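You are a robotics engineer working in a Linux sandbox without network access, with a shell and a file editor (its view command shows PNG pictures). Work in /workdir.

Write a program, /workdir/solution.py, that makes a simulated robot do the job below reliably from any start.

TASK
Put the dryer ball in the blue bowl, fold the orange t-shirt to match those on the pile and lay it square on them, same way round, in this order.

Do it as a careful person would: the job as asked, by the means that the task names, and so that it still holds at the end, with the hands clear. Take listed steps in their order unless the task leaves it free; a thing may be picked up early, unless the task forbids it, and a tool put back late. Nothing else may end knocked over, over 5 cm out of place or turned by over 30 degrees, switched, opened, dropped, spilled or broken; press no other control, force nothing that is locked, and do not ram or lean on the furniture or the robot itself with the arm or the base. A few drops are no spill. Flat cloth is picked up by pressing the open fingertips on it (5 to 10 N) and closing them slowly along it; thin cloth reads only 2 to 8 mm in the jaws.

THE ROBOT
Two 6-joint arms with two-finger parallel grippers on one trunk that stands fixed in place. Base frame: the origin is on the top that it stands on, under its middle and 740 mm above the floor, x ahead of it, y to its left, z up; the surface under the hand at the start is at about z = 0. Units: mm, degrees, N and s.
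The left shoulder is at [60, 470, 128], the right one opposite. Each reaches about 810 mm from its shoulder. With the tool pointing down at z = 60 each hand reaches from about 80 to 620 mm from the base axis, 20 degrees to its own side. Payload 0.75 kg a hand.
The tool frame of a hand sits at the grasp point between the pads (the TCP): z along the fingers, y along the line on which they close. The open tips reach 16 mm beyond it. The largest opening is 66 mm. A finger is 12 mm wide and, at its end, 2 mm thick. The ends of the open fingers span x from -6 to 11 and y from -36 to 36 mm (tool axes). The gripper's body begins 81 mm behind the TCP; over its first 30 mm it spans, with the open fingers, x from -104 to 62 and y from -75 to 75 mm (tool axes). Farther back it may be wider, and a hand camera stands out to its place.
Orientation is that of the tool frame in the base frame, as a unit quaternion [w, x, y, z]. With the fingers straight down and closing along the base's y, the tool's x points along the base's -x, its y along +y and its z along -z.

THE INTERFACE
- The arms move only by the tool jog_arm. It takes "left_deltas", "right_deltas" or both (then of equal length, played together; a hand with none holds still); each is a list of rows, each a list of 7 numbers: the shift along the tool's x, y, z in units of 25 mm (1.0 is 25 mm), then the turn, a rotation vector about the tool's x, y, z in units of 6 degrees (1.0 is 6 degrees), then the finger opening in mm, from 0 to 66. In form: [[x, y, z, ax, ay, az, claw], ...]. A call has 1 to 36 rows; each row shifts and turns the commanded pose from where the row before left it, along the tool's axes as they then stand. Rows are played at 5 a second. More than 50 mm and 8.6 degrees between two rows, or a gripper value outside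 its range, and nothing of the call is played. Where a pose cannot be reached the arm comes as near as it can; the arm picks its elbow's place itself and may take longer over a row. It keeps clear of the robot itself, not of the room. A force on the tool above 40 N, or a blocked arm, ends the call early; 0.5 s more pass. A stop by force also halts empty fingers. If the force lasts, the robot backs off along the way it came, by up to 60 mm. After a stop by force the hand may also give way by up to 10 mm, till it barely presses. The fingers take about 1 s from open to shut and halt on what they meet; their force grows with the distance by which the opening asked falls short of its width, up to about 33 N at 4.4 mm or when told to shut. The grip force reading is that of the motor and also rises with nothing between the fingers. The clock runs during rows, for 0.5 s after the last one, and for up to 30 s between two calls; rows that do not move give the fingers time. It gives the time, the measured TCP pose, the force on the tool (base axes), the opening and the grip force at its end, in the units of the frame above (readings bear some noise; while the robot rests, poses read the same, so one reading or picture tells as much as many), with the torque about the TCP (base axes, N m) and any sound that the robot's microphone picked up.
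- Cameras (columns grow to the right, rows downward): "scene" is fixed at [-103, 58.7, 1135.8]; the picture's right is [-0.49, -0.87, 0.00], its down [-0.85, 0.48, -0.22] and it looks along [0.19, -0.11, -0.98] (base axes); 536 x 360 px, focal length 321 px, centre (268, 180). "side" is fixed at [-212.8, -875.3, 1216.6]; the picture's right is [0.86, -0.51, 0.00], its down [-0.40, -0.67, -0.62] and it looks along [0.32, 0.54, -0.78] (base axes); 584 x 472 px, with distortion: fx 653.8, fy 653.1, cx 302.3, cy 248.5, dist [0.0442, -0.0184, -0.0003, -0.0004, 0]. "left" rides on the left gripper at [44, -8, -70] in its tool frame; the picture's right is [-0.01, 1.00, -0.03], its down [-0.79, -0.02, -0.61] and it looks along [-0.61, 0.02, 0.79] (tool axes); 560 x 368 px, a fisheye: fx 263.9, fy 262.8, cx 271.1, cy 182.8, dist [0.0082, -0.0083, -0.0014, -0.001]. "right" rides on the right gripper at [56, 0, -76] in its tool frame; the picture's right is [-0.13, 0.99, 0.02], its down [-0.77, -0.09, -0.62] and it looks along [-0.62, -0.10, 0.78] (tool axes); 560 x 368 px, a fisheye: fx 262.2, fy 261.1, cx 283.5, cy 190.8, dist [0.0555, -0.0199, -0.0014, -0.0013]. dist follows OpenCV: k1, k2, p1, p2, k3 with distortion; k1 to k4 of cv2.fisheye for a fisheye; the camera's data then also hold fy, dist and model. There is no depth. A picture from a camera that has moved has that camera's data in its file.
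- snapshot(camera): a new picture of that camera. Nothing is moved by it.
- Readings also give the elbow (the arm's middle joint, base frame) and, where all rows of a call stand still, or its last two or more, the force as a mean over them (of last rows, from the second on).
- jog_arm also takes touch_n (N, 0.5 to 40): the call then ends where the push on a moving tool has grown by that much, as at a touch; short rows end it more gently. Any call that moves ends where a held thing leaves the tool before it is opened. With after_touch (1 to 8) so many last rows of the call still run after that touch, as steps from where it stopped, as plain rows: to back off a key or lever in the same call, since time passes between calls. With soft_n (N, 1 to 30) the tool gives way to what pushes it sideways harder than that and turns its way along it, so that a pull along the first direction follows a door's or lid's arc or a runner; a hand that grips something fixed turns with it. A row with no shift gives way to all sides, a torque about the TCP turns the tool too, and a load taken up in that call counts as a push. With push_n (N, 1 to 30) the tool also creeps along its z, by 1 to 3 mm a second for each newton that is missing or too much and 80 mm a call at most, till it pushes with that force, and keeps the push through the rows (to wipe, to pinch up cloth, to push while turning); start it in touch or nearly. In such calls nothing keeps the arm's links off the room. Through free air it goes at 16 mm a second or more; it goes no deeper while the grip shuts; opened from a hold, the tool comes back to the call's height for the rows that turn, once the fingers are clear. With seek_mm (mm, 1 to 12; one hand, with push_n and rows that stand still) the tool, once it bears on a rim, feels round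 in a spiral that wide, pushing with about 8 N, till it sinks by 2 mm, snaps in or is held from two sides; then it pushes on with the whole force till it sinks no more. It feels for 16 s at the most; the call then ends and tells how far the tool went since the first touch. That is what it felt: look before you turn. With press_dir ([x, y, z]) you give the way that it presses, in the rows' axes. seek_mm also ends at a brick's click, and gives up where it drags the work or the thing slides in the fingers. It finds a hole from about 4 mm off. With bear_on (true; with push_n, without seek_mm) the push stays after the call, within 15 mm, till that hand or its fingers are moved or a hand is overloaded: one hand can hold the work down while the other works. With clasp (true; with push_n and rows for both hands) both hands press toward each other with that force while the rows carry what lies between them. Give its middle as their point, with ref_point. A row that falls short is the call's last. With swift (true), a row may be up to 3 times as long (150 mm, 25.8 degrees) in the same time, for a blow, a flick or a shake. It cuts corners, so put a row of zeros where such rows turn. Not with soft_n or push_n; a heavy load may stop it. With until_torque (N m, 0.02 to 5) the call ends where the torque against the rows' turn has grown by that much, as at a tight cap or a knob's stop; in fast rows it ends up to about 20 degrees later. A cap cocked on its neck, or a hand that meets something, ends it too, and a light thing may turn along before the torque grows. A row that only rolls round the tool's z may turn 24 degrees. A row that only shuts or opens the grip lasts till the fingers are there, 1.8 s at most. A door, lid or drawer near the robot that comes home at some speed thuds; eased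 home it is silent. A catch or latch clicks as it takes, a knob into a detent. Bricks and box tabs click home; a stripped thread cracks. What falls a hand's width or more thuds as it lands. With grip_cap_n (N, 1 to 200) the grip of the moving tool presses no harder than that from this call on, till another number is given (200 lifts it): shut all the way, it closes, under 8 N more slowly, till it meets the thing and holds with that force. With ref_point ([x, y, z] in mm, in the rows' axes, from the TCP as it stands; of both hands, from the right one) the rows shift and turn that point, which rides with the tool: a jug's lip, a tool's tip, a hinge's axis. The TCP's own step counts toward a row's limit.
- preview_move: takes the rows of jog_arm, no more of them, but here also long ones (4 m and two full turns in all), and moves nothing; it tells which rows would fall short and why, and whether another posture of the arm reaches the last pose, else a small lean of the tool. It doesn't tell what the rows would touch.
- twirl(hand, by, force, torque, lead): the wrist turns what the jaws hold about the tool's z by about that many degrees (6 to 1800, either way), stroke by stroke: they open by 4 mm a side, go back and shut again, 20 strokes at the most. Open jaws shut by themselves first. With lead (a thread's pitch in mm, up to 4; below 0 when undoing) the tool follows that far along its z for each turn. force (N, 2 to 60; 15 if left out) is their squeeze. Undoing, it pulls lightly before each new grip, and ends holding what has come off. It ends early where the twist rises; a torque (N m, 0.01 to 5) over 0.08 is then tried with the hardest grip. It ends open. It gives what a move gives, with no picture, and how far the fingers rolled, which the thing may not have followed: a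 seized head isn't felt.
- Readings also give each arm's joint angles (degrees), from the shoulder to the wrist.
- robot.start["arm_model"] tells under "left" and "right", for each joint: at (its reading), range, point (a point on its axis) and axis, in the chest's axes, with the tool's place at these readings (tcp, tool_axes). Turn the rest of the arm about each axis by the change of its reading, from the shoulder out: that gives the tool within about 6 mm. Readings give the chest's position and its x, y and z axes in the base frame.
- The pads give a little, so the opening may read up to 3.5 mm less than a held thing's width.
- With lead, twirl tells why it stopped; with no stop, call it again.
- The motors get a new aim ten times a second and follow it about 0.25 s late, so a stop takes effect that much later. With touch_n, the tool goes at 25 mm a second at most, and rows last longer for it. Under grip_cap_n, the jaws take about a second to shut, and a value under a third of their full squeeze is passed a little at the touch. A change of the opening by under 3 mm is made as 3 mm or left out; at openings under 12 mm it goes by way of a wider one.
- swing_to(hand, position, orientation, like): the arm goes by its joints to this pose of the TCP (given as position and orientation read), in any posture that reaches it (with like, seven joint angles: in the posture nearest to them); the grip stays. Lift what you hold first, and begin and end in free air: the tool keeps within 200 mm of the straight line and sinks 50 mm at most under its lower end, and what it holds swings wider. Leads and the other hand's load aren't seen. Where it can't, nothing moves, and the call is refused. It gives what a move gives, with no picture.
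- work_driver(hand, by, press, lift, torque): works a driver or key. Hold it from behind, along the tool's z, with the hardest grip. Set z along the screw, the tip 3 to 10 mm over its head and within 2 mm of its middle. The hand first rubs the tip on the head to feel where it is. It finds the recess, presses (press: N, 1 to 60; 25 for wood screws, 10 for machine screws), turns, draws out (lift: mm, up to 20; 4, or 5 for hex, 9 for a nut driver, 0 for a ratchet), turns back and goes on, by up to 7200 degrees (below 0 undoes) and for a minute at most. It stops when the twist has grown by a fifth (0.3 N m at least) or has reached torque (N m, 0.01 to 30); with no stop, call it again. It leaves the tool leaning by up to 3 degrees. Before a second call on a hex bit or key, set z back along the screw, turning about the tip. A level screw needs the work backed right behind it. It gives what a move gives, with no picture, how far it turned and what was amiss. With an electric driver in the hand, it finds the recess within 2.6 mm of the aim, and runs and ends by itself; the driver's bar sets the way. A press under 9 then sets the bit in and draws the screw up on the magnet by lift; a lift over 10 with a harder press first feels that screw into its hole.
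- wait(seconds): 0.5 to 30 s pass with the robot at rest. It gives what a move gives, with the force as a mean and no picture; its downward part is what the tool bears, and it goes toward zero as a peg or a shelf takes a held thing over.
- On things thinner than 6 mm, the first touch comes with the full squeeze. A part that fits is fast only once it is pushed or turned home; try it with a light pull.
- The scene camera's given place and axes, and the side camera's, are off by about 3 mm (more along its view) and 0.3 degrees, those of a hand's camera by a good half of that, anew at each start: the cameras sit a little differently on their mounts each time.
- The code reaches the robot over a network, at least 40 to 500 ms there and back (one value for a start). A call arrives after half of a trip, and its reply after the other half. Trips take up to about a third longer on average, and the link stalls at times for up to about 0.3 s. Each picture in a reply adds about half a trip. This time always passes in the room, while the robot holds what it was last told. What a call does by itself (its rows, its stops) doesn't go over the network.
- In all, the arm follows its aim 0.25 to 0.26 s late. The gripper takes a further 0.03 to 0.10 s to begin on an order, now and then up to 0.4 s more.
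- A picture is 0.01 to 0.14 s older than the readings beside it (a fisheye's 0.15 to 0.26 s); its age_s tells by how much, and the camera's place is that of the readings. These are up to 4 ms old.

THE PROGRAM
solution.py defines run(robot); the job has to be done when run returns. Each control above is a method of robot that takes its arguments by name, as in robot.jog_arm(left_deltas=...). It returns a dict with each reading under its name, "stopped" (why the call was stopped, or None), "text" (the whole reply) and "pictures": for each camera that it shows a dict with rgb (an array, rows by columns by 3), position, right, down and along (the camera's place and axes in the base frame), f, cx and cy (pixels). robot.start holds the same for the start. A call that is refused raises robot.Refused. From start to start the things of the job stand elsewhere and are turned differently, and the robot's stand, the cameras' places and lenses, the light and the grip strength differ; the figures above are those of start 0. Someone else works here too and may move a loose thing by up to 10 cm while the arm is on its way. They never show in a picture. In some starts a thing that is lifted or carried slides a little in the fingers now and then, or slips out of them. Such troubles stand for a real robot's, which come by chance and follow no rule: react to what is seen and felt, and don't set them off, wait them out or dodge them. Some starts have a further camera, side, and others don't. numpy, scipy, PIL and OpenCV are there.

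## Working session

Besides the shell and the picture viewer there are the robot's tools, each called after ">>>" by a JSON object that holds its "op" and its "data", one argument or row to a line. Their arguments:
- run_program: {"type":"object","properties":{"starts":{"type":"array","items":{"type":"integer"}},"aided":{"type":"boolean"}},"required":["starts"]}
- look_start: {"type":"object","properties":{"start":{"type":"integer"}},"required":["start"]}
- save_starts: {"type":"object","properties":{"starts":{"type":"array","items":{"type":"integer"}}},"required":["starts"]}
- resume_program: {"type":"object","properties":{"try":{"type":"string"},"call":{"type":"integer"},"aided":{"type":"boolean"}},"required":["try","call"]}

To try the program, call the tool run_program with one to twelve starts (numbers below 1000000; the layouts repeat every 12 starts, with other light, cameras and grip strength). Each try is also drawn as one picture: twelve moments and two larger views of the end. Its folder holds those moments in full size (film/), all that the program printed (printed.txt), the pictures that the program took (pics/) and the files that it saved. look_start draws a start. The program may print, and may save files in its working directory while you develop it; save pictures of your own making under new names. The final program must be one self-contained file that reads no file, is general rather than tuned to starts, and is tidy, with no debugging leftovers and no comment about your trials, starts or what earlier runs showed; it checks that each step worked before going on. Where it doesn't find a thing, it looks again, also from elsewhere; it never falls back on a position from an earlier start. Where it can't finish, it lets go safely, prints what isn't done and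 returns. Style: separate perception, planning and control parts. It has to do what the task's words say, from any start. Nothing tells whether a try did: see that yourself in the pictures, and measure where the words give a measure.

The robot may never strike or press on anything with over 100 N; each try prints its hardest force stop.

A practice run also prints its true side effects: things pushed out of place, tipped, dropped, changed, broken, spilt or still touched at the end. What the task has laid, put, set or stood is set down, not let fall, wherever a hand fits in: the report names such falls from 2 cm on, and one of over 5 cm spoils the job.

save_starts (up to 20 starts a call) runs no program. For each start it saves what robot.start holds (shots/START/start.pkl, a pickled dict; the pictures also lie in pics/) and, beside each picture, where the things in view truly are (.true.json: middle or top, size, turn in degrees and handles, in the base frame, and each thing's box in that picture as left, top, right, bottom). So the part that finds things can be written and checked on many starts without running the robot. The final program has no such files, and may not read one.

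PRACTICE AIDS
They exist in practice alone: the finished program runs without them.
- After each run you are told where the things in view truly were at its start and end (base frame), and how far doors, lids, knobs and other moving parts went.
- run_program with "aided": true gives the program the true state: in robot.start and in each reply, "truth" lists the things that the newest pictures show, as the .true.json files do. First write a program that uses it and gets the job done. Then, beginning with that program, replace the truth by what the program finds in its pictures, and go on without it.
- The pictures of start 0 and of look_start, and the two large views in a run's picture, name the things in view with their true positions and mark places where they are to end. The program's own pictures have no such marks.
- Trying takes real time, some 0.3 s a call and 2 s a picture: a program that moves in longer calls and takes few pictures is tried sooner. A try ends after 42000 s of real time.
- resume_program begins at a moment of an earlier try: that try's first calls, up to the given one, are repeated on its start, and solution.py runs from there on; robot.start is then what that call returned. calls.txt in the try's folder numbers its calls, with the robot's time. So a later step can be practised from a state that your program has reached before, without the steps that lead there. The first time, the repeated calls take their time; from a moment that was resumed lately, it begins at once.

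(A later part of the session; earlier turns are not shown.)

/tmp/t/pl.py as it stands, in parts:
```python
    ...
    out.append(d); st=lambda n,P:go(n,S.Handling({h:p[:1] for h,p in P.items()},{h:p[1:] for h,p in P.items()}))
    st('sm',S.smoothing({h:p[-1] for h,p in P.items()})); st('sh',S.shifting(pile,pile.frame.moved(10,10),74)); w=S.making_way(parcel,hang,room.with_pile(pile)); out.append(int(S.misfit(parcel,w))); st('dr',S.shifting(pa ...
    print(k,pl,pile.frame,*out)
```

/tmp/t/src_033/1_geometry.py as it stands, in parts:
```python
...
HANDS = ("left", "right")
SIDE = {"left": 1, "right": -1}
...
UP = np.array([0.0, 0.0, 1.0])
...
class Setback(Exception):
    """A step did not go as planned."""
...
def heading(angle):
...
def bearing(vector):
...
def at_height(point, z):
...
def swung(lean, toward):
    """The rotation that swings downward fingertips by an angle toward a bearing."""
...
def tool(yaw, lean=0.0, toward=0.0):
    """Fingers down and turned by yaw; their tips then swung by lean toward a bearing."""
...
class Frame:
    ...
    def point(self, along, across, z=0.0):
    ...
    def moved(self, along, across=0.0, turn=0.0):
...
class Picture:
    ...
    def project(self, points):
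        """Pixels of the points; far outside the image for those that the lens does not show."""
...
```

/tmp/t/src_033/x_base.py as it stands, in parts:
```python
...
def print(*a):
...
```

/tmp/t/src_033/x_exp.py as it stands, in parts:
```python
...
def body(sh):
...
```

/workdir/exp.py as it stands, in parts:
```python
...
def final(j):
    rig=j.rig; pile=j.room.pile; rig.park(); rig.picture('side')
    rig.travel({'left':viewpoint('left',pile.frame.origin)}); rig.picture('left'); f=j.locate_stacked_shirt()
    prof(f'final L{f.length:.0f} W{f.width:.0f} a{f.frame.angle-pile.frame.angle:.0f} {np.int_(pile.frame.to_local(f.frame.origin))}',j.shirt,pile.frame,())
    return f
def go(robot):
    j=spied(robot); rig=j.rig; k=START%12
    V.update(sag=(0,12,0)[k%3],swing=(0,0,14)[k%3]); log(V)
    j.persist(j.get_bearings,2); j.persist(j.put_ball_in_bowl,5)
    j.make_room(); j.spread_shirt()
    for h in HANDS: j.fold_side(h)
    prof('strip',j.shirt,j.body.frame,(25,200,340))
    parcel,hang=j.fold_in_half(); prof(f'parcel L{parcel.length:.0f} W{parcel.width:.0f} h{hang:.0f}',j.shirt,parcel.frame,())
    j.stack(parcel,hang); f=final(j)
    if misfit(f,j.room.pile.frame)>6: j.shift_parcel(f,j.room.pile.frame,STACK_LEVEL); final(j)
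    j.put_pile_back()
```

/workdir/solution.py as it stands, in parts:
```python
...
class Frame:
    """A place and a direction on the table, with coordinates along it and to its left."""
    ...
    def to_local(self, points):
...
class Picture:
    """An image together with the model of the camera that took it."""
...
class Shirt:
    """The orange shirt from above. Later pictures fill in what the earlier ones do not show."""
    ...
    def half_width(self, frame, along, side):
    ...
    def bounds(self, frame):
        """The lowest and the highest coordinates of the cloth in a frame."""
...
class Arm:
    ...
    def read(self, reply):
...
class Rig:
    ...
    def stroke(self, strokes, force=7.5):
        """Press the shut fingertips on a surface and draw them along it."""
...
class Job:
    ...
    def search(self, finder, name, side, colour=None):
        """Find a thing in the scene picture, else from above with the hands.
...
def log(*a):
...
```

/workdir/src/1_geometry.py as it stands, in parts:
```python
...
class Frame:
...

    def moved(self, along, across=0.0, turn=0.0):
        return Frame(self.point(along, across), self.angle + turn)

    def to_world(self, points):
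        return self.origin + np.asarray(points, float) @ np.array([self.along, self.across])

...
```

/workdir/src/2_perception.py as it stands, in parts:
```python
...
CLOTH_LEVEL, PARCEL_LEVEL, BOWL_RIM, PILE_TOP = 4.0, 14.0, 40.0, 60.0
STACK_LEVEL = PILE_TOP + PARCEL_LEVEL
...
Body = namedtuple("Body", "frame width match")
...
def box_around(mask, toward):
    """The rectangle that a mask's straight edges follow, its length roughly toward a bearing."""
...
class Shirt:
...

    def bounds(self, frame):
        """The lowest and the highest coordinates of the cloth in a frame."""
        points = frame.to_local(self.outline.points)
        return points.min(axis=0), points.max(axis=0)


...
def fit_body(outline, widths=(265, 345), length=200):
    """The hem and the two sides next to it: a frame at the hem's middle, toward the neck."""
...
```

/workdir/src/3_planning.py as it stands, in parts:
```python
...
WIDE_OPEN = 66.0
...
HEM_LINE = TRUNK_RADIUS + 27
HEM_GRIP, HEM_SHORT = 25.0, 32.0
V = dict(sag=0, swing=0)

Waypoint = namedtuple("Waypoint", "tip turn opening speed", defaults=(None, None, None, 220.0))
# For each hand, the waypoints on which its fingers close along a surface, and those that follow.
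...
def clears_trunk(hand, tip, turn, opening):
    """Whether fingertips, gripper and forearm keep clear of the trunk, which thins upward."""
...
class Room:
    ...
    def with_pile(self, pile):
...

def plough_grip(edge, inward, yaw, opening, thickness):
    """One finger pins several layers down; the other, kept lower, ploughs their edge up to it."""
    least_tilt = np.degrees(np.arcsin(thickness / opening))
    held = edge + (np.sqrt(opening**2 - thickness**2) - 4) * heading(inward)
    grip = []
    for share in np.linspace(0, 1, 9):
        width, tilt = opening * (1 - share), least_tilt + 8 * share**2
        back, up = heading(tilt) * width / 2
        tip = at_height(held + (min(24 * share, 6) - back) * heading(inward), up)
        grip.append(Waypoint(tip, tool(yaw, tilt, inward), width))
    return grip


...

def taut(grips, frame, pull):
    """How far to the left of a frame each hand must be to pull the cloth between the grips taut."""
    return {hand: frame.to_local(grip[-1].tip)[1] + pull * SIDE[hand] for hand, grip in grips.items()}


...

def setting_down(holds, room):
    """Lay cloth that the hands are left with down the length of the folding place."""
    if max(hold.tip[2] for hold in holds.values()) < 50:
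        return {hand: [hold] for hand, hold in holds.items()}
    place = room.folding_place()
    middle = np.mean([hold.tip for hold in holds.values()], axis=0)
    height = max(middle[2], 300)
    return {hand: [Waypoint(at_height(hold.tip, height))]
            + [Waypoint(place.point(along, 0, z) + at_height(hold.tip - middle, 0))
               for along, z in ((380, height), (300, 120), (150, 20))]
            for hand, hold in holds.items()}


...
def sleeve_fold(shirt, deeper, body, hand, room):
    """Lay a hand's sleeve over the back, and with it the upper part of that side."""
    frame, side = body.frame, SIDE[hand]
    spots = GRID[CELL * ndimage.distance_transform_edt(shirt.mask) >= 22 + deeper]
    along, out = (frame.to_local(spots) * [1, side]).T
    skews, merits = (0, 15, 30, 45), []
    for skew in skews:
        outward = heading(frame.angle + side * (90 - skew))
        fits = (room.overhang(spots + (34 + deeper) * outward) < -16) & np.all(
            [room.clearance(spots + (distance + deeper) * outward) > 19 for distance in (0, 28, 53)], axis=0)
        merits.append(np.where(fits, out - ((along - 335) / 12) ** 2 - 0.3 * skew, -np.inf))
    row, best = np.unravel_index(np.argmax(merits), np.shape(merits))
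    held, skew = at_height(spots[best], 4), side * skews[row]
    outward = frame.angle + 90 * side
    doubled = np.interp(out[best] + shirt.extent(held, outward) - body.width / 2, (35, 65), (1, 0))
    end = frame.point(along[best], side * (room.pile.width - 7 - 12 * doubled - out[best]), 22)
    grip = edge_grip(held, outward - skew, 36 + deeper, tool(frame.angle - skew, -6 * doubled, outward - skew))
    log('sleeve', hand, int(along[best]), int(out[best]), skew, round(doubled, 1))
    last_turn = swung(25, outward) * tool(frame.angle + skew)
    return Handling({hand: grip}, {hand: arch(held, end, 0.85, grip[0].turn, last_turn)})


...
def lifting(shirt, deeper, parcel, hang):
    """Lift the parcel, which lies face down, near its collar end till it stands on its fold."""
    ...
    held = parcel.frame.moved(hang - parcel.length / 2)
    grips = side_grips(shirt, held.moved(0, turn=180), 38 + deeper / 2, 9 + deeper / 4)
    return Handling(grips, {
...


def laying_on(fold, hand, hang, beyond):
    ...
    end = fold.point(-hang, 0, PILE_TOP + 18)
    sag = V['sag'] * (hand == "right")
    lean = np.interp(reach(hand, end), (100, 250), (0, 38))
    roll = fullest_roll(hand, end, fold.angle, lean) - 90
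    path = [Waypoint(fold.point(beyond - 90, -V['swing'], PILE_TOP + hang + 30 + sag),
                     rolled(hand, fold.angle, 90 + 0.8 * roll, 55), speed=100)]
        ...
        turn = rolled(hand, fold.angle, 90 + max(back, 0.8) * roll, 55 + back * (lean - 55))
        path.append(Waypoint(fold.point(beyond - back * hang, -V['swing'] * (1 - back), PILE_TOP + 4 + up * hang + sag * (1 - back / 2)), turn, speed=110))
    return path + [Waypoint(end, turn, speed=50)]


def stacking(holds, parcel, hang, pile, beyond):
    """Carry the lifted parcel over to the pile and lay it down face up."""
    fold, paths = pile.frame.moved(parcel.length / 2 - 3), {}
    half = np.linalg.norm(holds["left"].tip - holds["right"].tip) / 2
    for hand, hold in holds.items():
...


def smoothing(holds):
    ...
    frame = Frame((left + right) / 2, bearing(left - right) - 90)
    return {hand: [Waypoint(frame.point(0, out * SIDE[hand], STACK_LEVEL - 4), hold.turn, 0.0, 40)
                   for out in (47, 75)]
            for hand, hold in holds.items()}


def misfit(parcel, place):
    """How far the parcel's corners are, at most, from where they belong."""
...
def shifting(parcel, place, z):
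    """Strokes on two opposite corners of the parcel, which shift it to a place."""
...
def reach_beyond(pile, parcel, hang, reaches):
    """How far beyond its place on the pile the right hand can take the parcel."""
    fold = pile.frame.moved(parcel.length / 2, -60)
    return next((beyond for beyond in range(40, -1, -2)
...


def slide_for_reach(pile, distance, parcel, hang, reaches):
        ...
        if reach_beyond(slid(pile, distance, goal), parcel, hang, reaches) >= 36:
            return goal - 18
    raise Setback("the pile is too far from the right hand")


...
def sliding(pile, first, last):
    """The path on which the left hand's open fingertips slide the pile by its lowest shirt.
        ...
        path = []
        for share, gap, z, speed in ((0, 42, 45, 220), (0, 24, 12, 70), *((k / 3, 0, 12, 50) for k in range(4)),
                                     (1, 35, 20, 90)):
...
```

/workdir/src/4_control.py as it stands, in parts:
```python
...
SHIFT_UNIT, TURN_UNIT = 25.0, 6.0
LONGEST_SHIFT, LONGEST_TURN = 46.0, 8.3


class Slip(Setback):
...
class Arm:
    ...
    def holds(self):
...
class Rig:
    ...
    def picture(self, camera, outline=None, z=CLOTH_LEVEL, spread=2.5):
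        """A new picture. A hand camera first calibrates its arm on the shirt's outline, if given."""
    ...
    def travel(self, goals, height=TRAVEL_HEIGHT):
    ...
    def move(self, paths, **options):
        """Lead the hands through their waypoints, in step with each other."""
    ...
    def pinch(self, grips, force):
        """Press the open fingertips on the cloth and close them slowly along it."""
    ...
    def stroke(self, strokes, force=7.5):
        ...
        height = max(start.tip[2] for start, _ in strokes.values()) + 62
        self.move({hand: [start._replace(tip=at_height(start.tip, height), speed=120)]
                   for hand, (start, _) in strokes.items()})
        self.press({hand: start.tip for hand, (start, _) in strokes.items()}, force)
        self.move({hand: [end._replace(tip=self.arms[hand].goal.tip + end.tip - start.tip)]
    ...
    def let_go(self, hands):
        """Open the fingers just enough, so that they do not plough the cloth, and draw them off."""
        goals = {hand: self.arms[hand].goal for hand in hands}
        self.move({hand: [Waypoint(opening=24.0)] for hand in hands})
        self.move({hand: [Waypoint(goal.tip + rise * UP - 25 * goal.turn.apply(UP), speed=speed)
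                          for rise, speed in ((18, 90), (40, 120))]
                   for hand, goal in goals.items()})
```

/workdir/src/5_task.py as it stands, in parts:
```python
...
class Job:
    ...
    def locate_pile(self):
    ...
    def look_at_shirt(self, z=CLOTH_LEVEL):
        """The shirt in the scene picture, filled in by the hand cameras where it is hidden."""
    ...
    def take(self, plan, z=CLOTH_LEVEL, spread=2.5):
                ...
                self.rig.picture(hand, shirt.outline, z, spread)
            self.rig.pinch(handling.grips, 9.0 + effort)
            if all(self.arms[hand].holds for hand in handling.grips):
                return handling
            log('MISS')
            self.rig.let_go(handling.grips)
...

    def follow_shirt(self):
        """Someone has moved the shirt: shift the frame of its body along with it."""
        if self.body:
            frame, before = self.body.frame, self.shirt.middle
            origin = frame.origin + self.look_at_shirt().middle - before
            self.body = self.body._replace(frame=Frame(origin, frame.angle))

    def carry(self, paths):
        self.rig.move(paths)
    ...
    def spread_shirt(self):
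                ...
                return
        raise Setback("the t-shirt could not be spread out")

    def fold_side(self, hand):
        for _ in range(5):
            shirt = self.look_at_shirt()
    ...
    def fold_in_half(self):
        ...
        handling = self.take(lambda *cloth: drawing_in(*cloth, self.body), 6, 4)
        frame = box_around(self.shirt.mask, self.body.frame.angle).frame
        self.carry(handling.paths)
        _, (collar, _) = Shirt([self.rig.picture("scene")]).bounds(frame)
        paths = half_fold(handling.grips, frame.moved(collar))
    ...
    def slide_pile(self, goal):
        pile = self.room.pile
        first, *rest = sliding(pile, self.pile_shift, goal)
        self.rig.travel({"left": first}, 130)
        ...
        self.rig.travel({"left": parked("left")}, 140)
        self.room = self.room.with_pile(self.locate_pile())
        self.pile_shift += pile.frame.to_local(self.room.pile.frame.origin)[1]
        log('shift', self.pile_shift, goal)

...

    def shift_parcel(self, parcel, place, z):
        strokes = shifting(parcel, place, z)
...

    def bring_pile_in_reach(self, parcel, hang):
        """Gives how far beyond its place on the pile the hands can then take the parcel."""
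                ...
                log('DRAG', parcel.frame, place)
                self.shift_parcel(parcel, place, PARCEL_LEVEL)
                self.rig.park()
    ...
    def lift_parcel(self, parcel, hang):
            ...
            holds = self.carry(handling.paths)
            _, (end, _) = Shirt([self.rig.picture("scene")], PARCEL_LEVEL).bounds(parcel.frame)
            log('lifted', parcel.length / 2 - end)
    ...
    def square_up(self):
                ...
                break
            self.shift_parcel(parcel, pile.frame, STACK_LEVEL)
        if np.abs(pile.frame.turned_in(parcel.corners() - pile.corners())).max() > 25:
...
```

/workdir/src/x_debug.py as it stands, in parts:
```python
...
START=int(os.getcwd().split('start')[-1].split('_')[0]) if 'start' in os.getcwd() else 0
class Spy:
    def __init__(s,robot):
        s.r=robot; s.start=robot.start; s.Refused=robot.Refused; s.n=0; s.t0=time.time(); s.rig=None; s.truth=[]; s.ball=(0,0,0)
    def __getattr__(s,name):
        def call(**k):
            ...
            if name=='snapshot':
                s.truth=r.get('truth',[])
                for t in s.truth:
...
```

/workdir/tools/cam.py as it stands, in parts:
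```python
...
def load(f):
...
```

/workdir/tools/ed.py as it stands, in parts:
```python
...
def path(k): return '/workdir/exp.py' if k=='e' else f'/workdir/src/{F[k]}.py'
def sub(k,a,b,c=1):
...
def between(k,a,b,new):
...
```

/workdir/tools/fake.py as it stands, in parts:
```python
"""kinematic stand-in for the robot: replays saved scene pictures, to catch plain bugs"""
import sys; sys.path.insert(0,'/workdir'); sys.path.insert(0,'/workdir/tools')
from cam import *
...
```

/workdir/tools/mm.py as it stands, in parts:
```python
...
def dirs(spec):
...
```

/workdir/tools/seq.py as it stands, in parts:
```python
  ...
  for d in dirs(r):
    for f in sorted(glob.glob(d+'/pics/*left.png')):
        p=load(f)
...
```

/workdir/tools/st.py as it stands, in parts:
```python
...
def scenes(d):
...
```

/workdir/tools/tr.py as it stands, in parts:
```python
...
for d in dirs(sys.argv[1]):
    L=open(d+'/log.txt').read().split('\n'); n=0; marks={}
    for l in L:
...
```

View /workdir/v/a.png

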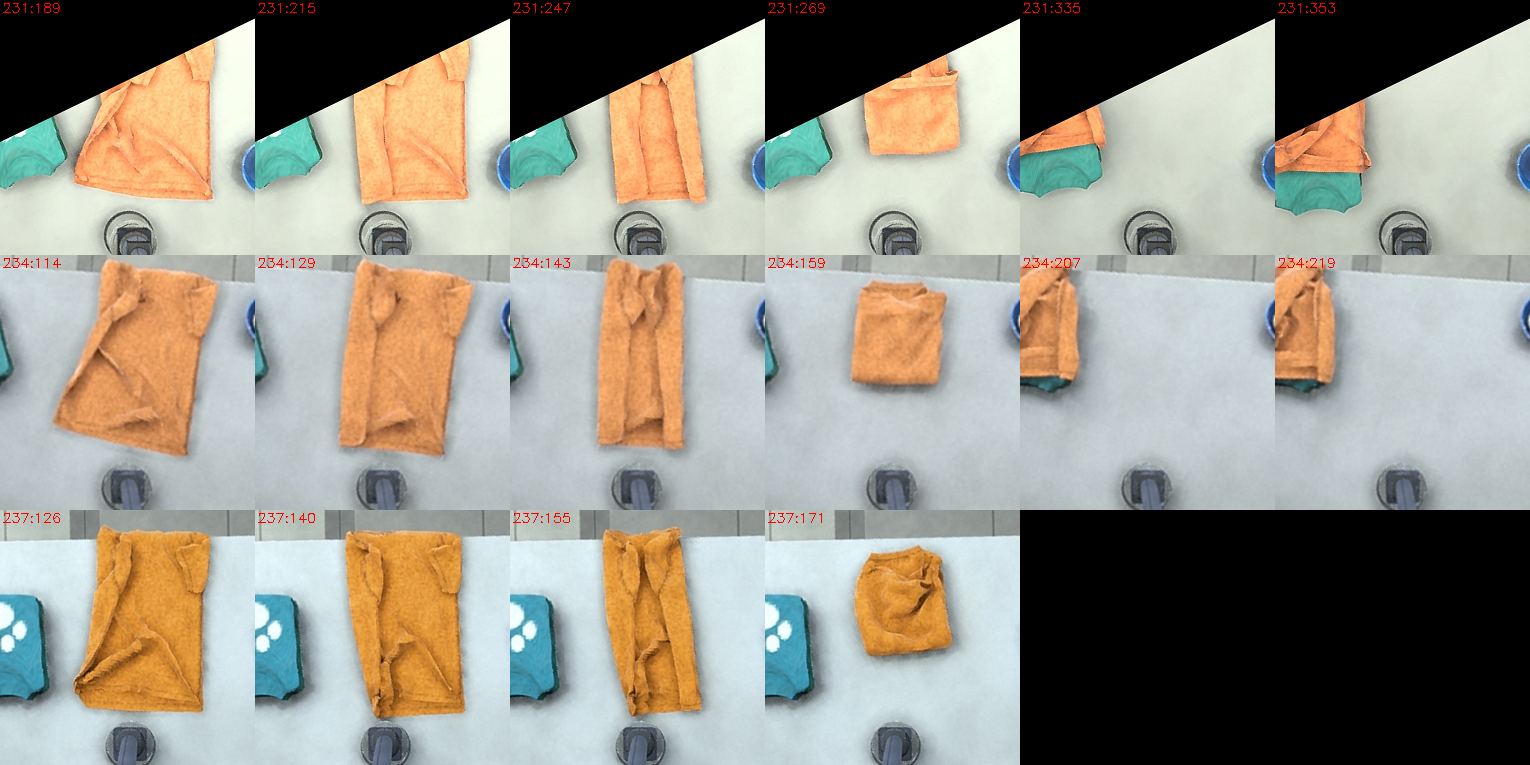

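```bash
cd /workdir
cat tools/st.py | head -12; grep -H "lift_parcel/carry" runs/03[35]_start2*/log.txt | sed 's/.*start\([0-9]*\).* w\([0-9.]*\) L.* w\([0-9.]*\) L.*/\1:\2,\3/' | tr '\n' ' '; echo; cat > /tmp/t/an.py <<'E'
import sys,re; sys.path[:0]=['/workdir','/workdir/tools']
from st import *
import solution as S
S.log=lambda *a:0
for r in sys.argv[1:]:
  for d in dirs(r):
    L=open(d+'/log.txt').read()
    if 'PROF parcel' not in L: continue
    sp=re.findall(r'spread\? Body\(frame=F\(\[(.*?)\],(.*?)\), width=np.float64\((.*?)\)',L)[-1]; F=S.Frame([float(x) for x in sp[0].split()],float(sp[1])); n=L.count('spread?')-1
    ops=re.findall(r'^(sleeve \w+ \d+ \d+ \d+|corner)',L,re.M); fs=scenes(d)
    L2=[l for l in L.split('\n') if l.startswith(('sleeve','corner','MISS'))]; L2=[l for l,m in zip(L2,L2[1:]+['']) if m!='MISS' and l!='MISS']
    k=[i for i,l in enumerate(L2) if l.startswith('sleeve right')][0]; out=[]
    for i in (n+k-1,n+len(L2)-1):
        sh=S.Shirt([S.Picture(load(fs[i]))]); out.append('L'+str([int(sh.half_width(F,a,1)) for a in (30,120,210,320)])+' R'+str([int(sh.half_width(F,a,-1)) for a in (30,120,210,320)])+f' {sh.bounds(F)[0][0]:.0f}')
    col=np.array([float(x) for x in re.search(r'collar \[(.*?)\]',L).group(1).split()])
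    print(d[-3:],f'w{float(sp[2]):.0f}',' | '.join(out).replace(', ',' '),L2[k][13:],len(L2),f'col {F.to_local(col)[0]-sh.bounds(F)[0][0]:.0f}')
E
cd tools; python /tmp/t/an.py 033 035; rm -f ../v/a.png; python st.py 035 1:3 2.7 8 -280,280
```

```text
"""st.py run[:starts] [slice] [mm/px] [cols] [y0,y1]: top views; one scene picture after each side picture (i.e. after each handling)"""
from mm import *
def scenes(d):
    fs=[f for f in sorted(glob.glob(d+'/pics/*.png')) if not os.path.basename(f).startswith('000')]
    out=[];want=False
    for f in fs:
        if f.endswith('side.png'): want=True
        elif f.endswith('scene.png') and want: out.append(f); want=False
    return out
if __name__=='__main__':
    sl=sys.argv[2] if len(sys.argv)>2 else ':'; k=float(sys.argv[3]) if len(sys.argv)>3 else 2.8
    y0,y1=eval(sys.argv[5]) if len(sys.argv)>5 else (-310,480)
216:4.7,6.0 217:6.6,6.6 218:4.4,5.1 219:6.5,6.5 220:4.2,4.0 221:5.0,5.3 222:7.0,7.2 223:6.3,6.3 224:4.6,4.0 226:7.4,5.5 227:4.8,6.9 228:5.0,7.3 229:6.8,6.1 230:6.5,5.1 231:4.8,4.0 232:6.3,4.4 233:5.4,4.5 234:7.0,3.6 235:6.4,6.4 236:5.4,7.3 238:5.1,6.2 239:4.6,4.6 
216 w304 L[82 84 84 82] R[151 153 155 181] -2 | L[76 82 84 84] R[101 95 91 85] 2 349 163 0 1.0 3 col 371
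217 w322 L[83 85 84 81] R[162 160 162 190] -0 | L[79 83 84 83] R[76 76 82 82] 5 340 171 0 1.0 4 col 362
218 w317 L[81 82 85 81] R[154 159 160 206] -1 | L[83 84 85 81] R[80 79 84 88] -2 337 186 0 0.5 4 col 364
219 w318 L[109 102 98 90] R[159 159 162 191] -2 | L[99 98 98 94] R[88 89 83 80] 1 347 177 0 0.8 3 col 360
220 w308 L[82 84 81 79] R[153 156 156 184] -3 | L[78 80 81 79] R[93 87 82 80] 1 340 165 0 1.0 3 col 371
221 w321 L[75 80 82 82] R[168 164 165 205] -8 | L[73 80 80 80] R[80 84 81 83] -5 344 190 0 0.4 4 col 360
222 w307 L[76 81 81 79] R[153 155 156 202] -3 | L[74 79 81 79] R[79 81 80 82] 1 346 181 0 0.3 4 col 366
223 w313 L[71 74 76 78] R[162 159 159 181] -6 | L[69 74 76 76] R[84 79 81 83] -4 349 161 0 1.0 4 col 362
224 w301 L[74 77 79 76] R[155 156 157 195] -6 | L[72 75 79 78] R[91 90 87 75] -4 345 182 0 0.3 4 col 376
226 w305 L[80 84 84 82] R[145 153 157 197] -16 | L[80 84 84 82] R[75 79 83 81] -16 326 175 0 0.6 4 col 357
227 w301 L[71 82 85 85] R[160 155 154 172] -6 | L[65 80 85 89] R[110 101 94 84] -2 346 155 0 1.0 3 col 367
228 w311 L[75 79 83 83] R[158 156 156 178] -6 | L[71 77 83 85] R[102 96 90 86] -2 335 156 0 1.0 3 col 374
229 w325 L[78 82 83 82] R[168 163 163 203] -2 | L[76 80 83 84] R[87 87 87 87] 1 337 184 0 0.6 4 col 360
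230 w302 L[77 83 86 84] R[150 151 153 173] -3 | L[73 83 86 84] R[78 85 87 85] -1 342 155 0 1.0 4 col 361
231 w312 L[80 85 88 0] R[155 156 158 0] -5 | L[78 83 86 0] R[119 112 104 0] -8 331 152 0 1.0 3 col 318
232 w308 L[79 80 81 79] R[150 155 156 242] -5 | L[79 80 83 77] R[82 81 84 86] -4 332 219 -15 0.0 4 col 364
233 w316 L[80 87 87 89] R[153 159 158 238] -32 | L[78 85 87 87] R[79 87 88 84] -29 306 217 0 0.0 4 col 363
234 w298 L[86 89 89 85] R[144 151 153 173] -3 | L[78 85 91 91] R[112 102 96 87] 4 340 153 0 1.0 3 col 366
235 w299 L[81 82 84 84] R[150 149 153 173] -2 | L[77 82 84 82] R[80 83 85 87] 2 343 153 0 1.0 4 col 359
236 w314 L[78 83 89 88] R[167 166 165 251] -6 | L[76 83 89 88] R[81 86 81 79] -5 329 228 0 0.0 4 col 380
237 w292 L[49 68 85 91] R[156 153 152 162] -8 | L[45 70 83 87] R[118 109 102 90] -4 337 141 0 1.0 3 col 366
238 w311 L[66 80 85 83] R[155 158 160 189] -16 | L[60 78 83 81] R[87 83 82 84] -6 336 168 0 0.9 4 col 357
239 w320 L[73 78 78 81] R[168 166 165 207] -9 | L[69 76 78 81] R[92 90 87 85] -9 339 187 0 0.5 4 col 360
```

View /workdir/v/a.png

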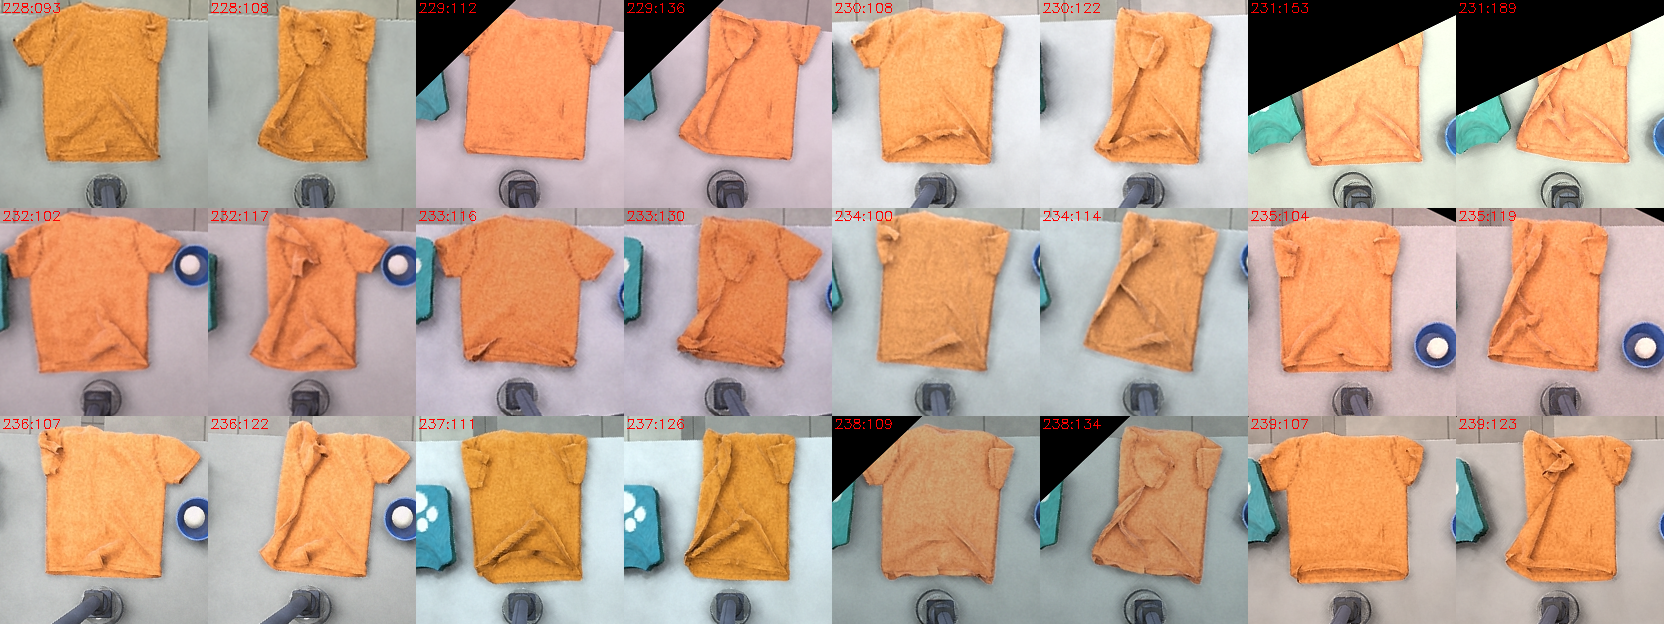

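```bash
cd /workdir && python - <<'E'
import cv2,glob,numpy as np
f=cv2.imread('runs/035_start237/film.png'); print(f.shape)
cv2.imwrite('v/a.png',f[int(f.shape[0]*0.55):])
E
grep -H "take/pinch" runs/03[35]_start2*/log.txt | awk -F: '{a[$1]=$0} END{for(k in a)print a[k]}' | sort | sed 's/.*start\([0-9]*\).*pinch/\1/' | cut -c1-120
```

```text
(1000, 1280, 3)
216 l[411 46 7] e[ 7 -4 14] F[ 5 -3 11] w7.2 L24 | r[417 -52 5] e[ 9 1 13] F[ 6 3 15] w6.8 L23
217 l[404 11 7] e[9 0 5] F[ 4 -2 12] w7.3 L23 | r[403 -68 4] e[ 8 1 11] F[ 4 1 12] w7.0 L22
218 l[387 64 3] e[ 8 -3 15] F[ 4 -3 12] w4.6 L22 | r[386 -27 7] e[10 3 8] F[ 6 3 12] w6.0 L22
219 l[358 67 2] e[ 5 -6 12] F[ 4 -4 11] w7.2 L22 | r[383 -28 4] e[10 4 18] F[ 2 -1 13] w7.2 L22
220 l[389 72 3] e[ 8 -2 13] F[ 3 -1 15] w4.3 L24 | r[398 -20 2] e[ 6 3 16] F[ 4 2 12] w4.2 L23
221 l[372 21 6] e[ 7 -3 14] F[ 4 -2 13] w6.7 L24 | r[369 -59 6] e[ 9 5 16] F[ 2 0 16] w7.6 L23
222 l[406 25 7] e[ 7 -4 21] F[ 5 -2 14] w8.0 L25 | r[398 -56 7] e[11 3 14] F[ 4 3 13] w8.6 L22
223 l[372 87 4] e[ 4 -5 2] F[ 4 -3 12] w6.6 L22 | r[377 7 5] e[ 7 6 19] F[ 3 2 16] w6.6 L24
224 l[404 44 5] e[ 7 -3 12] F[ 6 -3 11] w6.4 L24 | r[406 -39 8] e[ 8 1 14] F[ 4 2 14] w7.2 L23
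225 l[376 66 3] e[8 1 6] F[ 7 -4 8] w3.0 L18 | r[ 404 -213 -2] e[18 -9 8] F[11 -1 10] w0.0 L18
226 l[384 26 6] e[ 9 -5 18] F[ 4 -1 14] w8.1 L25 | r[394 -46 5] e[12 4 18] F[ 4 -1 15] w8.1 L22
227 l[377 60 3] e[ 3 -2 10] F[ 5 -3 9] w5.4 L21 | r[390 -32 6] e[ 6 2 13] F[ 5 3 12] w7.8 L23
228 l[406 25 6] e[10 0 10] F[ 4 -2 14] w7.9 L23 | r[405 -72 6] e[10 5 18] F[ 4 0 16] w8.9 L24
229 l[410 10 6] e[ 6 -5 22] F[ 3 -2 15] w7.6 L25 | r[405 -75 5] e[ 6 2 12] F[ 5 1 14] w6.5 L22
230 l[388 37 3] e[ 2 -7 9] F[ 5 -4 9] w7.2 L22 | r[385 -47 5] e[ 7 4 12] F[ 4 3 12] w6.5 L22
231 l[335 1 5] e[ 7 -7 14] F[ 4 -4 11] w6.2 L19 | r[ 340 -119 5] e[ 7 6 13] F[ 2 0 14] w4.5 L23
232 l[392 42 4] e[ 9 -3 16] F[ 3 -1 15] w7.1 L24 | r[393 -41 4] e[ 8 4 17] F[ 4 2 14] w6.3 L23
233 l[382 37 5] e[ 6 -4 12] F[ 4 -2 10] w6.1 L24 | r[380 -58 5] e[ 7 5 11] F[ 4 2 10] w5.2 L21
234 l[412 17 6] e[ 5 -5 15] F[ 4 -3 12] w8.1 L24 | r[402 -92 5] e[ 9 0 11] F[ 4 1 13] w3.9 L22
235 l[387 40 2] e[10 -3 15] F[ 2 -1 14] w7.7 L23 | r[389 -42 5] e[ 6 5 12] F[ 4 2 12] w7.0 L24
236 l[411 38 6] e[ 9 -3 14] F[ 4 -2 14] w6.0 L23 | r[413 -52 8] e[ 8 4 15] F[ 4 0 14] w8.3 L23
237 l[372 53 4] e[ 0 12 16] F[ 0 -1 2] w18.6 L15 | r[387 -90 2] e[ 8 -21 14] F[4 4 1] w16.1 L14
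238 l[390 22 5] e[ 8 -5 18] F[ 3 -2 14] w6.2 L24 | r[387 -61 6] e[10 5 17] F[ 3 3 13] w6.6 L22
239 l[370 15 2] e[ 7 -7 15] F[ 4 -3 13] w6.5 L23 | r[372 -59 4] e[ 8 1 10] F[ 4 2 12] w6.5 L23
```

View /workdir/v/a.png

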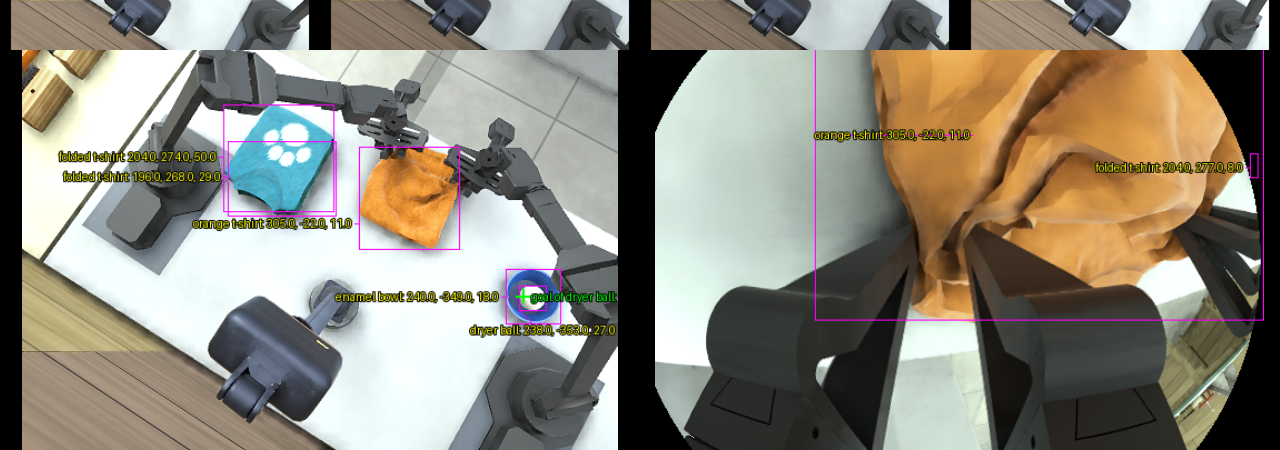

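```bash
cd /workdir/tools && python - <<'E'
from mm import *
ims=[]
f=cv2.imread('../runs/035_start237/film.png')[600:,:][40:200,330:560]
ims.append(cv2.resize(f,(560,400),interpolation=cv2.INTER_CUBIC))
def near(fn,P,half):
    p=load(fn); q=project(p,np.array([P],float))[0]
    return cv2.resize(cv2.getRectSubPix(cv2.imread(fn),(int(2.8*half),2*half),tuple(q)),(560,400),interpolation=cv2.INTER_CUBIC)
for s in (237,232):
    fs=sorted(glob.glob(f'../runs/035_start{s}/pics/*side.png'))
    ims.append(near(fs[-1 if s==237 else 3],(390,0,130),60))
ims=[np.uint8(255*(i/255.)**0.6) for i in ims]
cv2.imwrite('../v/a.png',np.hstack(ims))
E
```

```text
(no output)
```

View /workdir/v/a.png

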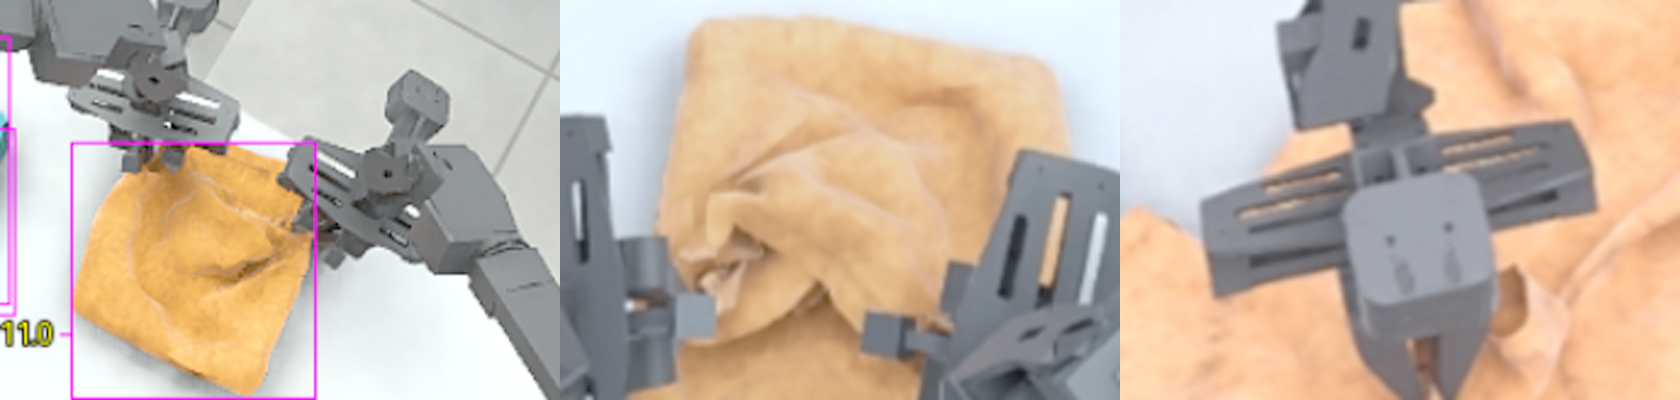

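```bash
cd /workdir && cp -r src /tmp/t/src_035
cat > /tmp/t/e.py <<'E'
import sys; sys.path.insert(0,'/workdir/tools')
from ed import *
sub('q','''    def bounds(self''','''    def centre_line(self, frame, *stations):
        """A frame through the cloth's middle at two stations along another frame."""
        first, last = (frame.point(at, (self.half_width(frame, at, 1) - self.half_width(frame, at, -1)) / 2)
                       for at in stations)
        return Frame(first, bearing(last - first))

    def far_end(self, frame):
        """How far the cloth goes along a frame, within a hand's width of it."""
        along, across = frame.to_local(self.outline.points).T
        return along[np.abs(across) < 100].max()

    def bounds(self''')
between('p','V = dict','\n','V = dict(hem=1, inner=48)')
between('p','def plough_grip','def taut','''def plough_grip(held, inward, span, yaw, thickness):
    """One finger pins several layers down; the other, kept lower, ploughs their edge up to it."""
    opening = min(np.hypot(span, thickness), WIDE_OPEN)
    least_tilt = np.degrees(np.arcsin(thickness / opening))
    grip = []
    for share in np.linspace(0, 1, 9):
        width, tilt = opening * (1 - share), least_tilt + (23 - least_tilt) * share**2
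        back, up = heading(tilt) * width / 2
        tip = at_height(held + (min(24 * share, 6) - back) * heading(inward), up)
        grip.append(Waypoint(tip, tool(yaw, tilt, inward), width))
    return grip


def side_grips(shirt, frame, thickness):
    """Grips on both sides of the parcel, abreast of a frame, as deep as the hands have room for."""
    along, across = frame.to_local(shirt.outline.points).T
    grips = {}
    for hand, side in SIDE.items():
        edge = (side * across[np.abs(along) < 8]).max()
        held = np.clip(edge - 36, 42, V['inner'])
        log('plough', edge, held)
        grips[hand] = plough_grip(frame.to_world((0, side * held)), frame.angle - 90 * side,
                                  max(edge + 4 - held, 30), frame.angle, thickness)
    return grips


''')
sub('p','side_grips(shirt, held.moved(0, turn=180), 38 + deeper / 2, 9 + deeper / 4)','side_grips(shirt, held, 9 + deeper / 6)')
sub('g','''    def moved(self, along, across=0.0, turn=0.0):
        return Frame(self.point(along, across), self.angle + turn)''','''    def moved(self, along, across=0.0):
        return Frame(self.point(along, across), self.angle)''')
sub('p','''def setting_down''','''def flattening(body):
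    """Strokes outward along the hem, which take the ridges out of the shirt's back."""
    frame, strokes = body.frame, {}
    for hand, side in SIDE.items():
        inward = frame.angle - 90 * side
        strokes[hand] = [Waypoint(frame.point(along, side * (body.width / 2 - inset), CLOTH_LEVEL),
                                  swung(10, frame.angle) * tool(inward, 20, inward), 0.0, 40)
                         for along, inset in ((24, 40), (20, 12))]
    return strokes


def setting_down''')
sub('p','end = frame.point(along[best], side','end = frame.point(along[best] + 12 * doubled, side')
sub('p','''    sag = V['sag'] * (hand == "right")\n''','')
sub('p',"fold.point(beyond - 90, -V['swing'], PILE_TOP + hang + 30 + sag)","fold.point(beyond - 90, -SWING, PILE_TOP + hang + 30)")
sub('p',"-V['swing'] * (1 - back), PILE_TOP + 4 + up * hang + sag * (1 - back / 2))","-SWING * (1 - back), PILE_TOP + 4 + up * hang)")
sub('p',"HEM_GRIP, HEM_SHORT = 25.0, 32.0\n","HEM_GRIP, HEM_SHORT = 25.0, 32.0\n# How far the hanging parcel swings on to the left when it is carried to the pile.\nSWING = 12.0\n")
sub('p','pile.frame.moved(parcel.length / 2 - 3), {}','pile.frame.moved(parcel.length / 2 + 5, 5), {}')
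sub('p','fold = pile.frame.moved(parcel.length / 2, -60)','fold = pile.frame.moved(parcel.length / 2 + 5, -52)')
sub('p','''    return {hand: [Waypoint(frame.point(0, out * SIDE[hand], STACK_LEVEL - 4), hold.turn, 0.0, 40)
                   for out in (47, 75)]
            for hand, hold in holds.items()}''','''    # The stretched right arm keeps its hold best, so its stroke ends where the cloth is to stay.
    return {hand: [Waypoint(frame.point(*point, STACK_LEVEL - 4), holds[hand].turn, 0.0, 40) for point in points]
            for hand, points in (("left", [(0, 45), (0, 75)]), ("right", [(0, -47), (3, -68)]))}''')
sub('p','*((k / 3, 0, 12, 50) for k in range(4))','*((k / 3, -2 * k, 12, 50) for k in range(4))')
sub('p','return goal - 18','return goal - 13')
sub('c','''        self.move({hand: [Waypoint(opening=24.0)] for hand in hands})
        self.move({hand: [Waypoint(goal.tip + rise * UP - 25 * goal.turn.apply(UP), speed=speed)
                          for rise, speed in ((18, 90), (40, 120))]
                   for hand, goal in goals.items()})''','''        self.move({hand: [Waypoint(opening=24.0)] for hand in hands})
        paths = {}
        for hand in hands:
            tip, turn, *_ = self.arms[hand].goal
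            eased = tip + JOINT_FRICTION / self.arms[hand].stiffness * UP
            paths[hand] = [Waypoint(eased)] + [Waypoint(eased + rise * UP - 25 * turn.apply(UP), speed=100)
                                               for rise in (15, 35)]
        self.move(paths)''')
sub('c','''        goals = {hand: self.arms[hand].goal for hand in hands}\n''','')
sub('c','LONGEST_SHIFT, LONGEST_TURN = 46.0, 8.3\n','LONGEST_SHIFT, LONGEST_TURN = 46.0, 8.3\nJOINT_FRICTION = 11.0\n')
sub('c','''        self.move({hand: [start._replace(tip=at_height(start.tip, height), speed=120)]
                   for hand, (start, _) in strokes.items()})
''','''        above = {hand: Waypoint(at_height(start.tip, height), start.turn, 0.0)
                 for hand, (start, _) in strokes.items()}
        if all(np.linalg.norm(goal.tip - self.arms[hand].tip) < 90 for hand, goal in above.items()):
            self.move({hand: [goal._replace(speed=120)] for hand, goal in above.items()})
        else:
            self.travel(above)
''')
# task
between('t','    def shift_parcel','    def bring_pile_in_reach','')
sub('t','self.shift_parcel(parcel, place, PARCEL_LEVEL)','self.rig.stroke(shifting(parcel, place, PARCEL_LEVEL))')
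sub('t','self.shift_parcel(parcel, pile.frame, STACK_LEVEL)','self.rig.stroke(shifting(parcel, pile.frame, STACK_LEVEL))')
sub('t','''            self.rig.pinch(handling.grips, 9.0 + effort)
            if all(self.arms[hand].holds for hand in handling.grips):
                return handling
''','''            with suppress(Setback):
                self.rig.pinch(handling.grips, 9.0)
                if all(self.arms[hand].holds for hand in handling.grips):
                    return handling
''')
sub('t','''            else:
                return
        raise Setback("the t-shirt could not be spread out")
''','''            else:
                if V['hem']:
                    self.rig.stroke(flattening(body))
                    self.rig.picture("side")
                    self.body = fit_body(self.look_at_shirt().outline) or body
                    log('flattened', self.body)
                return
        raise Setback("the t-shirt could not be spread out")
''')
sub('t','''        frame = box_around(self.shirt.mask, self.body.frame.angle).frame
''','''        frame = self.shirt.centre_line(self.body.frame, 30, 330)
''')
sub('t','''_, (collar, _) = Shirt([self.rig.picture("scene")]).bounds(frame)''','''pictures = [self.rig.picture(camera) for camera in ("scene", *HANDS)]
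        collar = Shirt(pictures).far_end(frame)
        log('collars', collar, [Shirt([p]).far_end(frame) for p in pictures])''')
sub('t','''_, (end, _) = Shirt([self.rig.picture("scene")], PARCEL_LEVEL).bounds(parcel.frame)''','''end = Shirt([self.rig.picture("scene")], PARCEL_LEVEL).far_end(parcel.frame)''')
sub('t','''        pile = self.room.pile
        first, *rest = sliding(''','''        pile, seen = self.room.pile, self.locate_pile()
        first, *rest = sliding(''')
sub('t','''        self.room = self.room.with_pile(self.locate_pile())
        self.pile_shift += pile.frame.to_local(self.room.pile.frame.origin)[1]
''','''        now = self.locate_pile()
        self.room = self.room.with_pile(now._replace(frame=pile.frame.carried(seen.frame, now.frame)))
        self.pile_shift += seen.frame.to_local(now.frame.origin)[1]
''')
sub('g','''    def to_world(''','''    def carried(self, before, after):
        """This frame, carried along by a thing that has moved from one frame to another."""
        return Frame(after.to_world(before.to_local(self.origin)), self.angle + after.angle - before.angle)

    def to_world(''')
between('t','    def follow_shirt','    def carry(self','''    def follow_shirt(self):
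        """Someone has moved the shirt: shift the frame of its body along with it."""
        if self.body:
            before, after = Frame(self.shirt.middle, 0), Frame(self.look_at_shirt().middle, 0)
            self.body = self.body._replace(frame=self.body.frame.carried(before, after))

''')
sub('e',"V.update(sag=(0,12,0)[k%3],swing=(0,0,14)[k%3]); log(V)","V.update(inner=(48,53)[k%2]); log(V)")
sub('e',"if misfit(f,j.room.pile.frame)>6: j.shift_parcel(f,j.room.pile.frame,STACK_LEVEL); final(j)","if misfit(f,j.room.pile.frame)>16: rig.stroke(shifting(f,j.room.pile.frame,STACK_LEVEL)); final(j)")
sub('e',"rig.picture('left'); f=","rig.picture('left'); log('TOPVIEW',len(PICS['left'])); f=")
sub('x',"s.truth=r.get('truth',[])","s.truth=r.get('truth',[]); PICS.setdefault(k['camera'],[]).append(s.n)")
sub('x',"class Spy:","PICS={}\nclass Spy:")
E
python /tmp/t/e.py; ./mk
python - <<'E'
s=open('/tmp/t/pl.py').read()
s=s.replace("st('sm',","st('fl',S.flattening(S.Body(pl.moved(-12),295,1))); out.append([S.clears_trunk(h,*p[0][:3]) for h,p in S.flattening(S.Body(pl.moved(-12),295,1)).items()]); st('sm',")
open('/tmp/t/pl.py','w').write(s)
s=open('/tmp/t/smoke.py').read()
s=s.replace("ob=S.Shirt.bounds","of=S.Shirt.far_end; S.Shirt.far_end=lambda s,f:(of(s,f) if s.outline else 0)-50*(sys._getframe(1).f_code.co_name=='lift_parcel'); ob=S.Shirt.bounds")
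open('/tmp/t/smoke.py','w').write(s)
s=open('/workdir/tools/seq.py').read()
s=s.replace("for f in sorted(glob.glob(d+'/pics/*left.png')):","for f in [sorted(glob.glob(d+'/pics/*left.png'))[int(l.split()[1])] for l in open(d+'/log.txt') if l.startswith('TOPVIEW')]:")
open('/workdir/tools/seq.py','w').write(s)
E
sed -i "s/\[Shirt(\[p\]).far_end(frame) for p in pictures\]/[tried(lambda: Shirt([p]).far_end(frame)) for p in pictures]/" src/5_task.py; cat >> src/x_debug.py <<'E'
def tried(f):
    try: return round(float(f()))
    except Exception: return None
E
./mk; python /tmp/t/pl.py > /tmp/t/pl.out; sed 's/.*h\[1[0-9],1[0-9]\]//' /tmp/t/pl.out; grep -c FAIL /tmp/t/pl.out; cd tools; python /tmp/t/smoke.py | tail -22
```

```text
unused ['fold_and_stack', 'square_up']
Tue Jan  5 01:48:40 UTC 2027
unused ['fold_and_stack', 'square_up']
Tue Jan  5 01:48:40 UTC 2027
[41,41] 66 66 t[10,10][38,47] -98 fl[22,22][22,22] [True, True] sm[38,51][38,45] sh[0,48][0,52] 0 dr[0,0][0,0]
[41,41] 66 66 t[10,10][37,38] -48 fl[22,22][22,22] [True, True] sm[37,38][37,38] sh[0,29][0,34] 0 dr[0,0][0,0]
[41,41] 66 66 t[10,10][33,43] -73 fl[22,22][22,22] [True, True] sm[33,47][33,41] sh[0,44][0,48] 0 dr[0,0][0,0]
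[40,41] 16 66 t[10,10][34,37] -43 fl[22,22][22,22] [True, True] sm[34,37][34,37] sh[0,16][0,19] 0 dr[0,0][0,0]
[41,41] 66 66 t[10,10][30,41] -48 fl[22,22][22,22] [True, True] sm[30,45][30,39] sh[0,42][0,46] 6 dr[0,0][0,0]
[41,41] 66 66 t[10,11][36,41] -33 fl[22,22][22,22] [True, True] sm[36,47][36,39] sh[0,43][0,48] 0 dr[0,0][0,0]
[41,41] 66 66 t[10,10][37,37] -108 fl[22,22][22,22] [True, True] sm[37,39][37,37] sh[0,34][0,37] 4 dr[0,0][0,0]
[41,41] 66 66 t[10,10][37,41] -113 fl[22,22][22,22] [True, True] sm[37,45][37,39] sh[0,41][0,46] 9 dr[0,0][0,0]
[41,41] 66 66 t[10,10][32,49] -93 fl[22,22][22,22] [True, True] sm[32,55][32,47] sh[0,51][0,55] 0 dr[0,0][0,0]
[41,41] 30 66 t[10,10][18,37] -13 fl[22,22][22,22] [True, True] sm[18,37][18,37] sh[0,29][0,34] 0 dr[0,0][0,0]
[41,41] 66 66 t[10,11][28,47] -13 fl[22,22][22,22] [True, True] sm[28,53][28,45] sh[0,50][0,54] 0 dr[0,0][0,0]
[41,41] 57 66 t[10,10][37,37] -73 fl[22,22][22,22] [True, True] sm[37,37][37,37] sh[0,23][0,28] 17 dr[0,0][0,0]
[41,41] 66 13 16 t[10,11][37,37] 37 fl[22,22][22,22] [True, True] sm[37,37][37,37] sh[0,9][0,15] 0 dr[0,0][0,0]
0
spread? Body(frame=F([ 63.1 -16.4],3.0), width=np.float64(309.78304153629244), match=np.float64(0.9071443794768025)) 134956.0 0.0 (array([  -1.8, -184
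flattened Body(frame=F([ 63.1 -16.4],3.0), width=np.float64(309.78304153629244), match=np.float64(0.9071443794768025))
sleeve left 328 207 0 0.0
corner F([ 95.5 124.8],118.2) 65
sleeve right 338 161 0 1.0
corner F([ 127.8 -160.6],-97.2) 65
PROF strip 71+71 84+78 82+79
skew 80
skew 20
collars 384.6899681121947 [385, 0, 0]
parcel Box(frame=F([301.8   8.8],-0.5), length=np.float64(209.02471587736974), width=np.float64(175.74200797218538)) hang 167.02471587736974 collar [4
PROF parcel L209 W176 h167
beyond 40
plough 82.77888189219244 46.778881892192445
plough 79.14107852000792 43.14107852000792
lifted 46.899408486323466
TOPVIEW 9
PROF final L198 W166 a-3 [  73 -263]
TOPVIEW 10
PROF final L198 W166 a-3 [  73 -263]
felt 6.1979363997474906 4.7691937113738705
shift 0.0 -30
```

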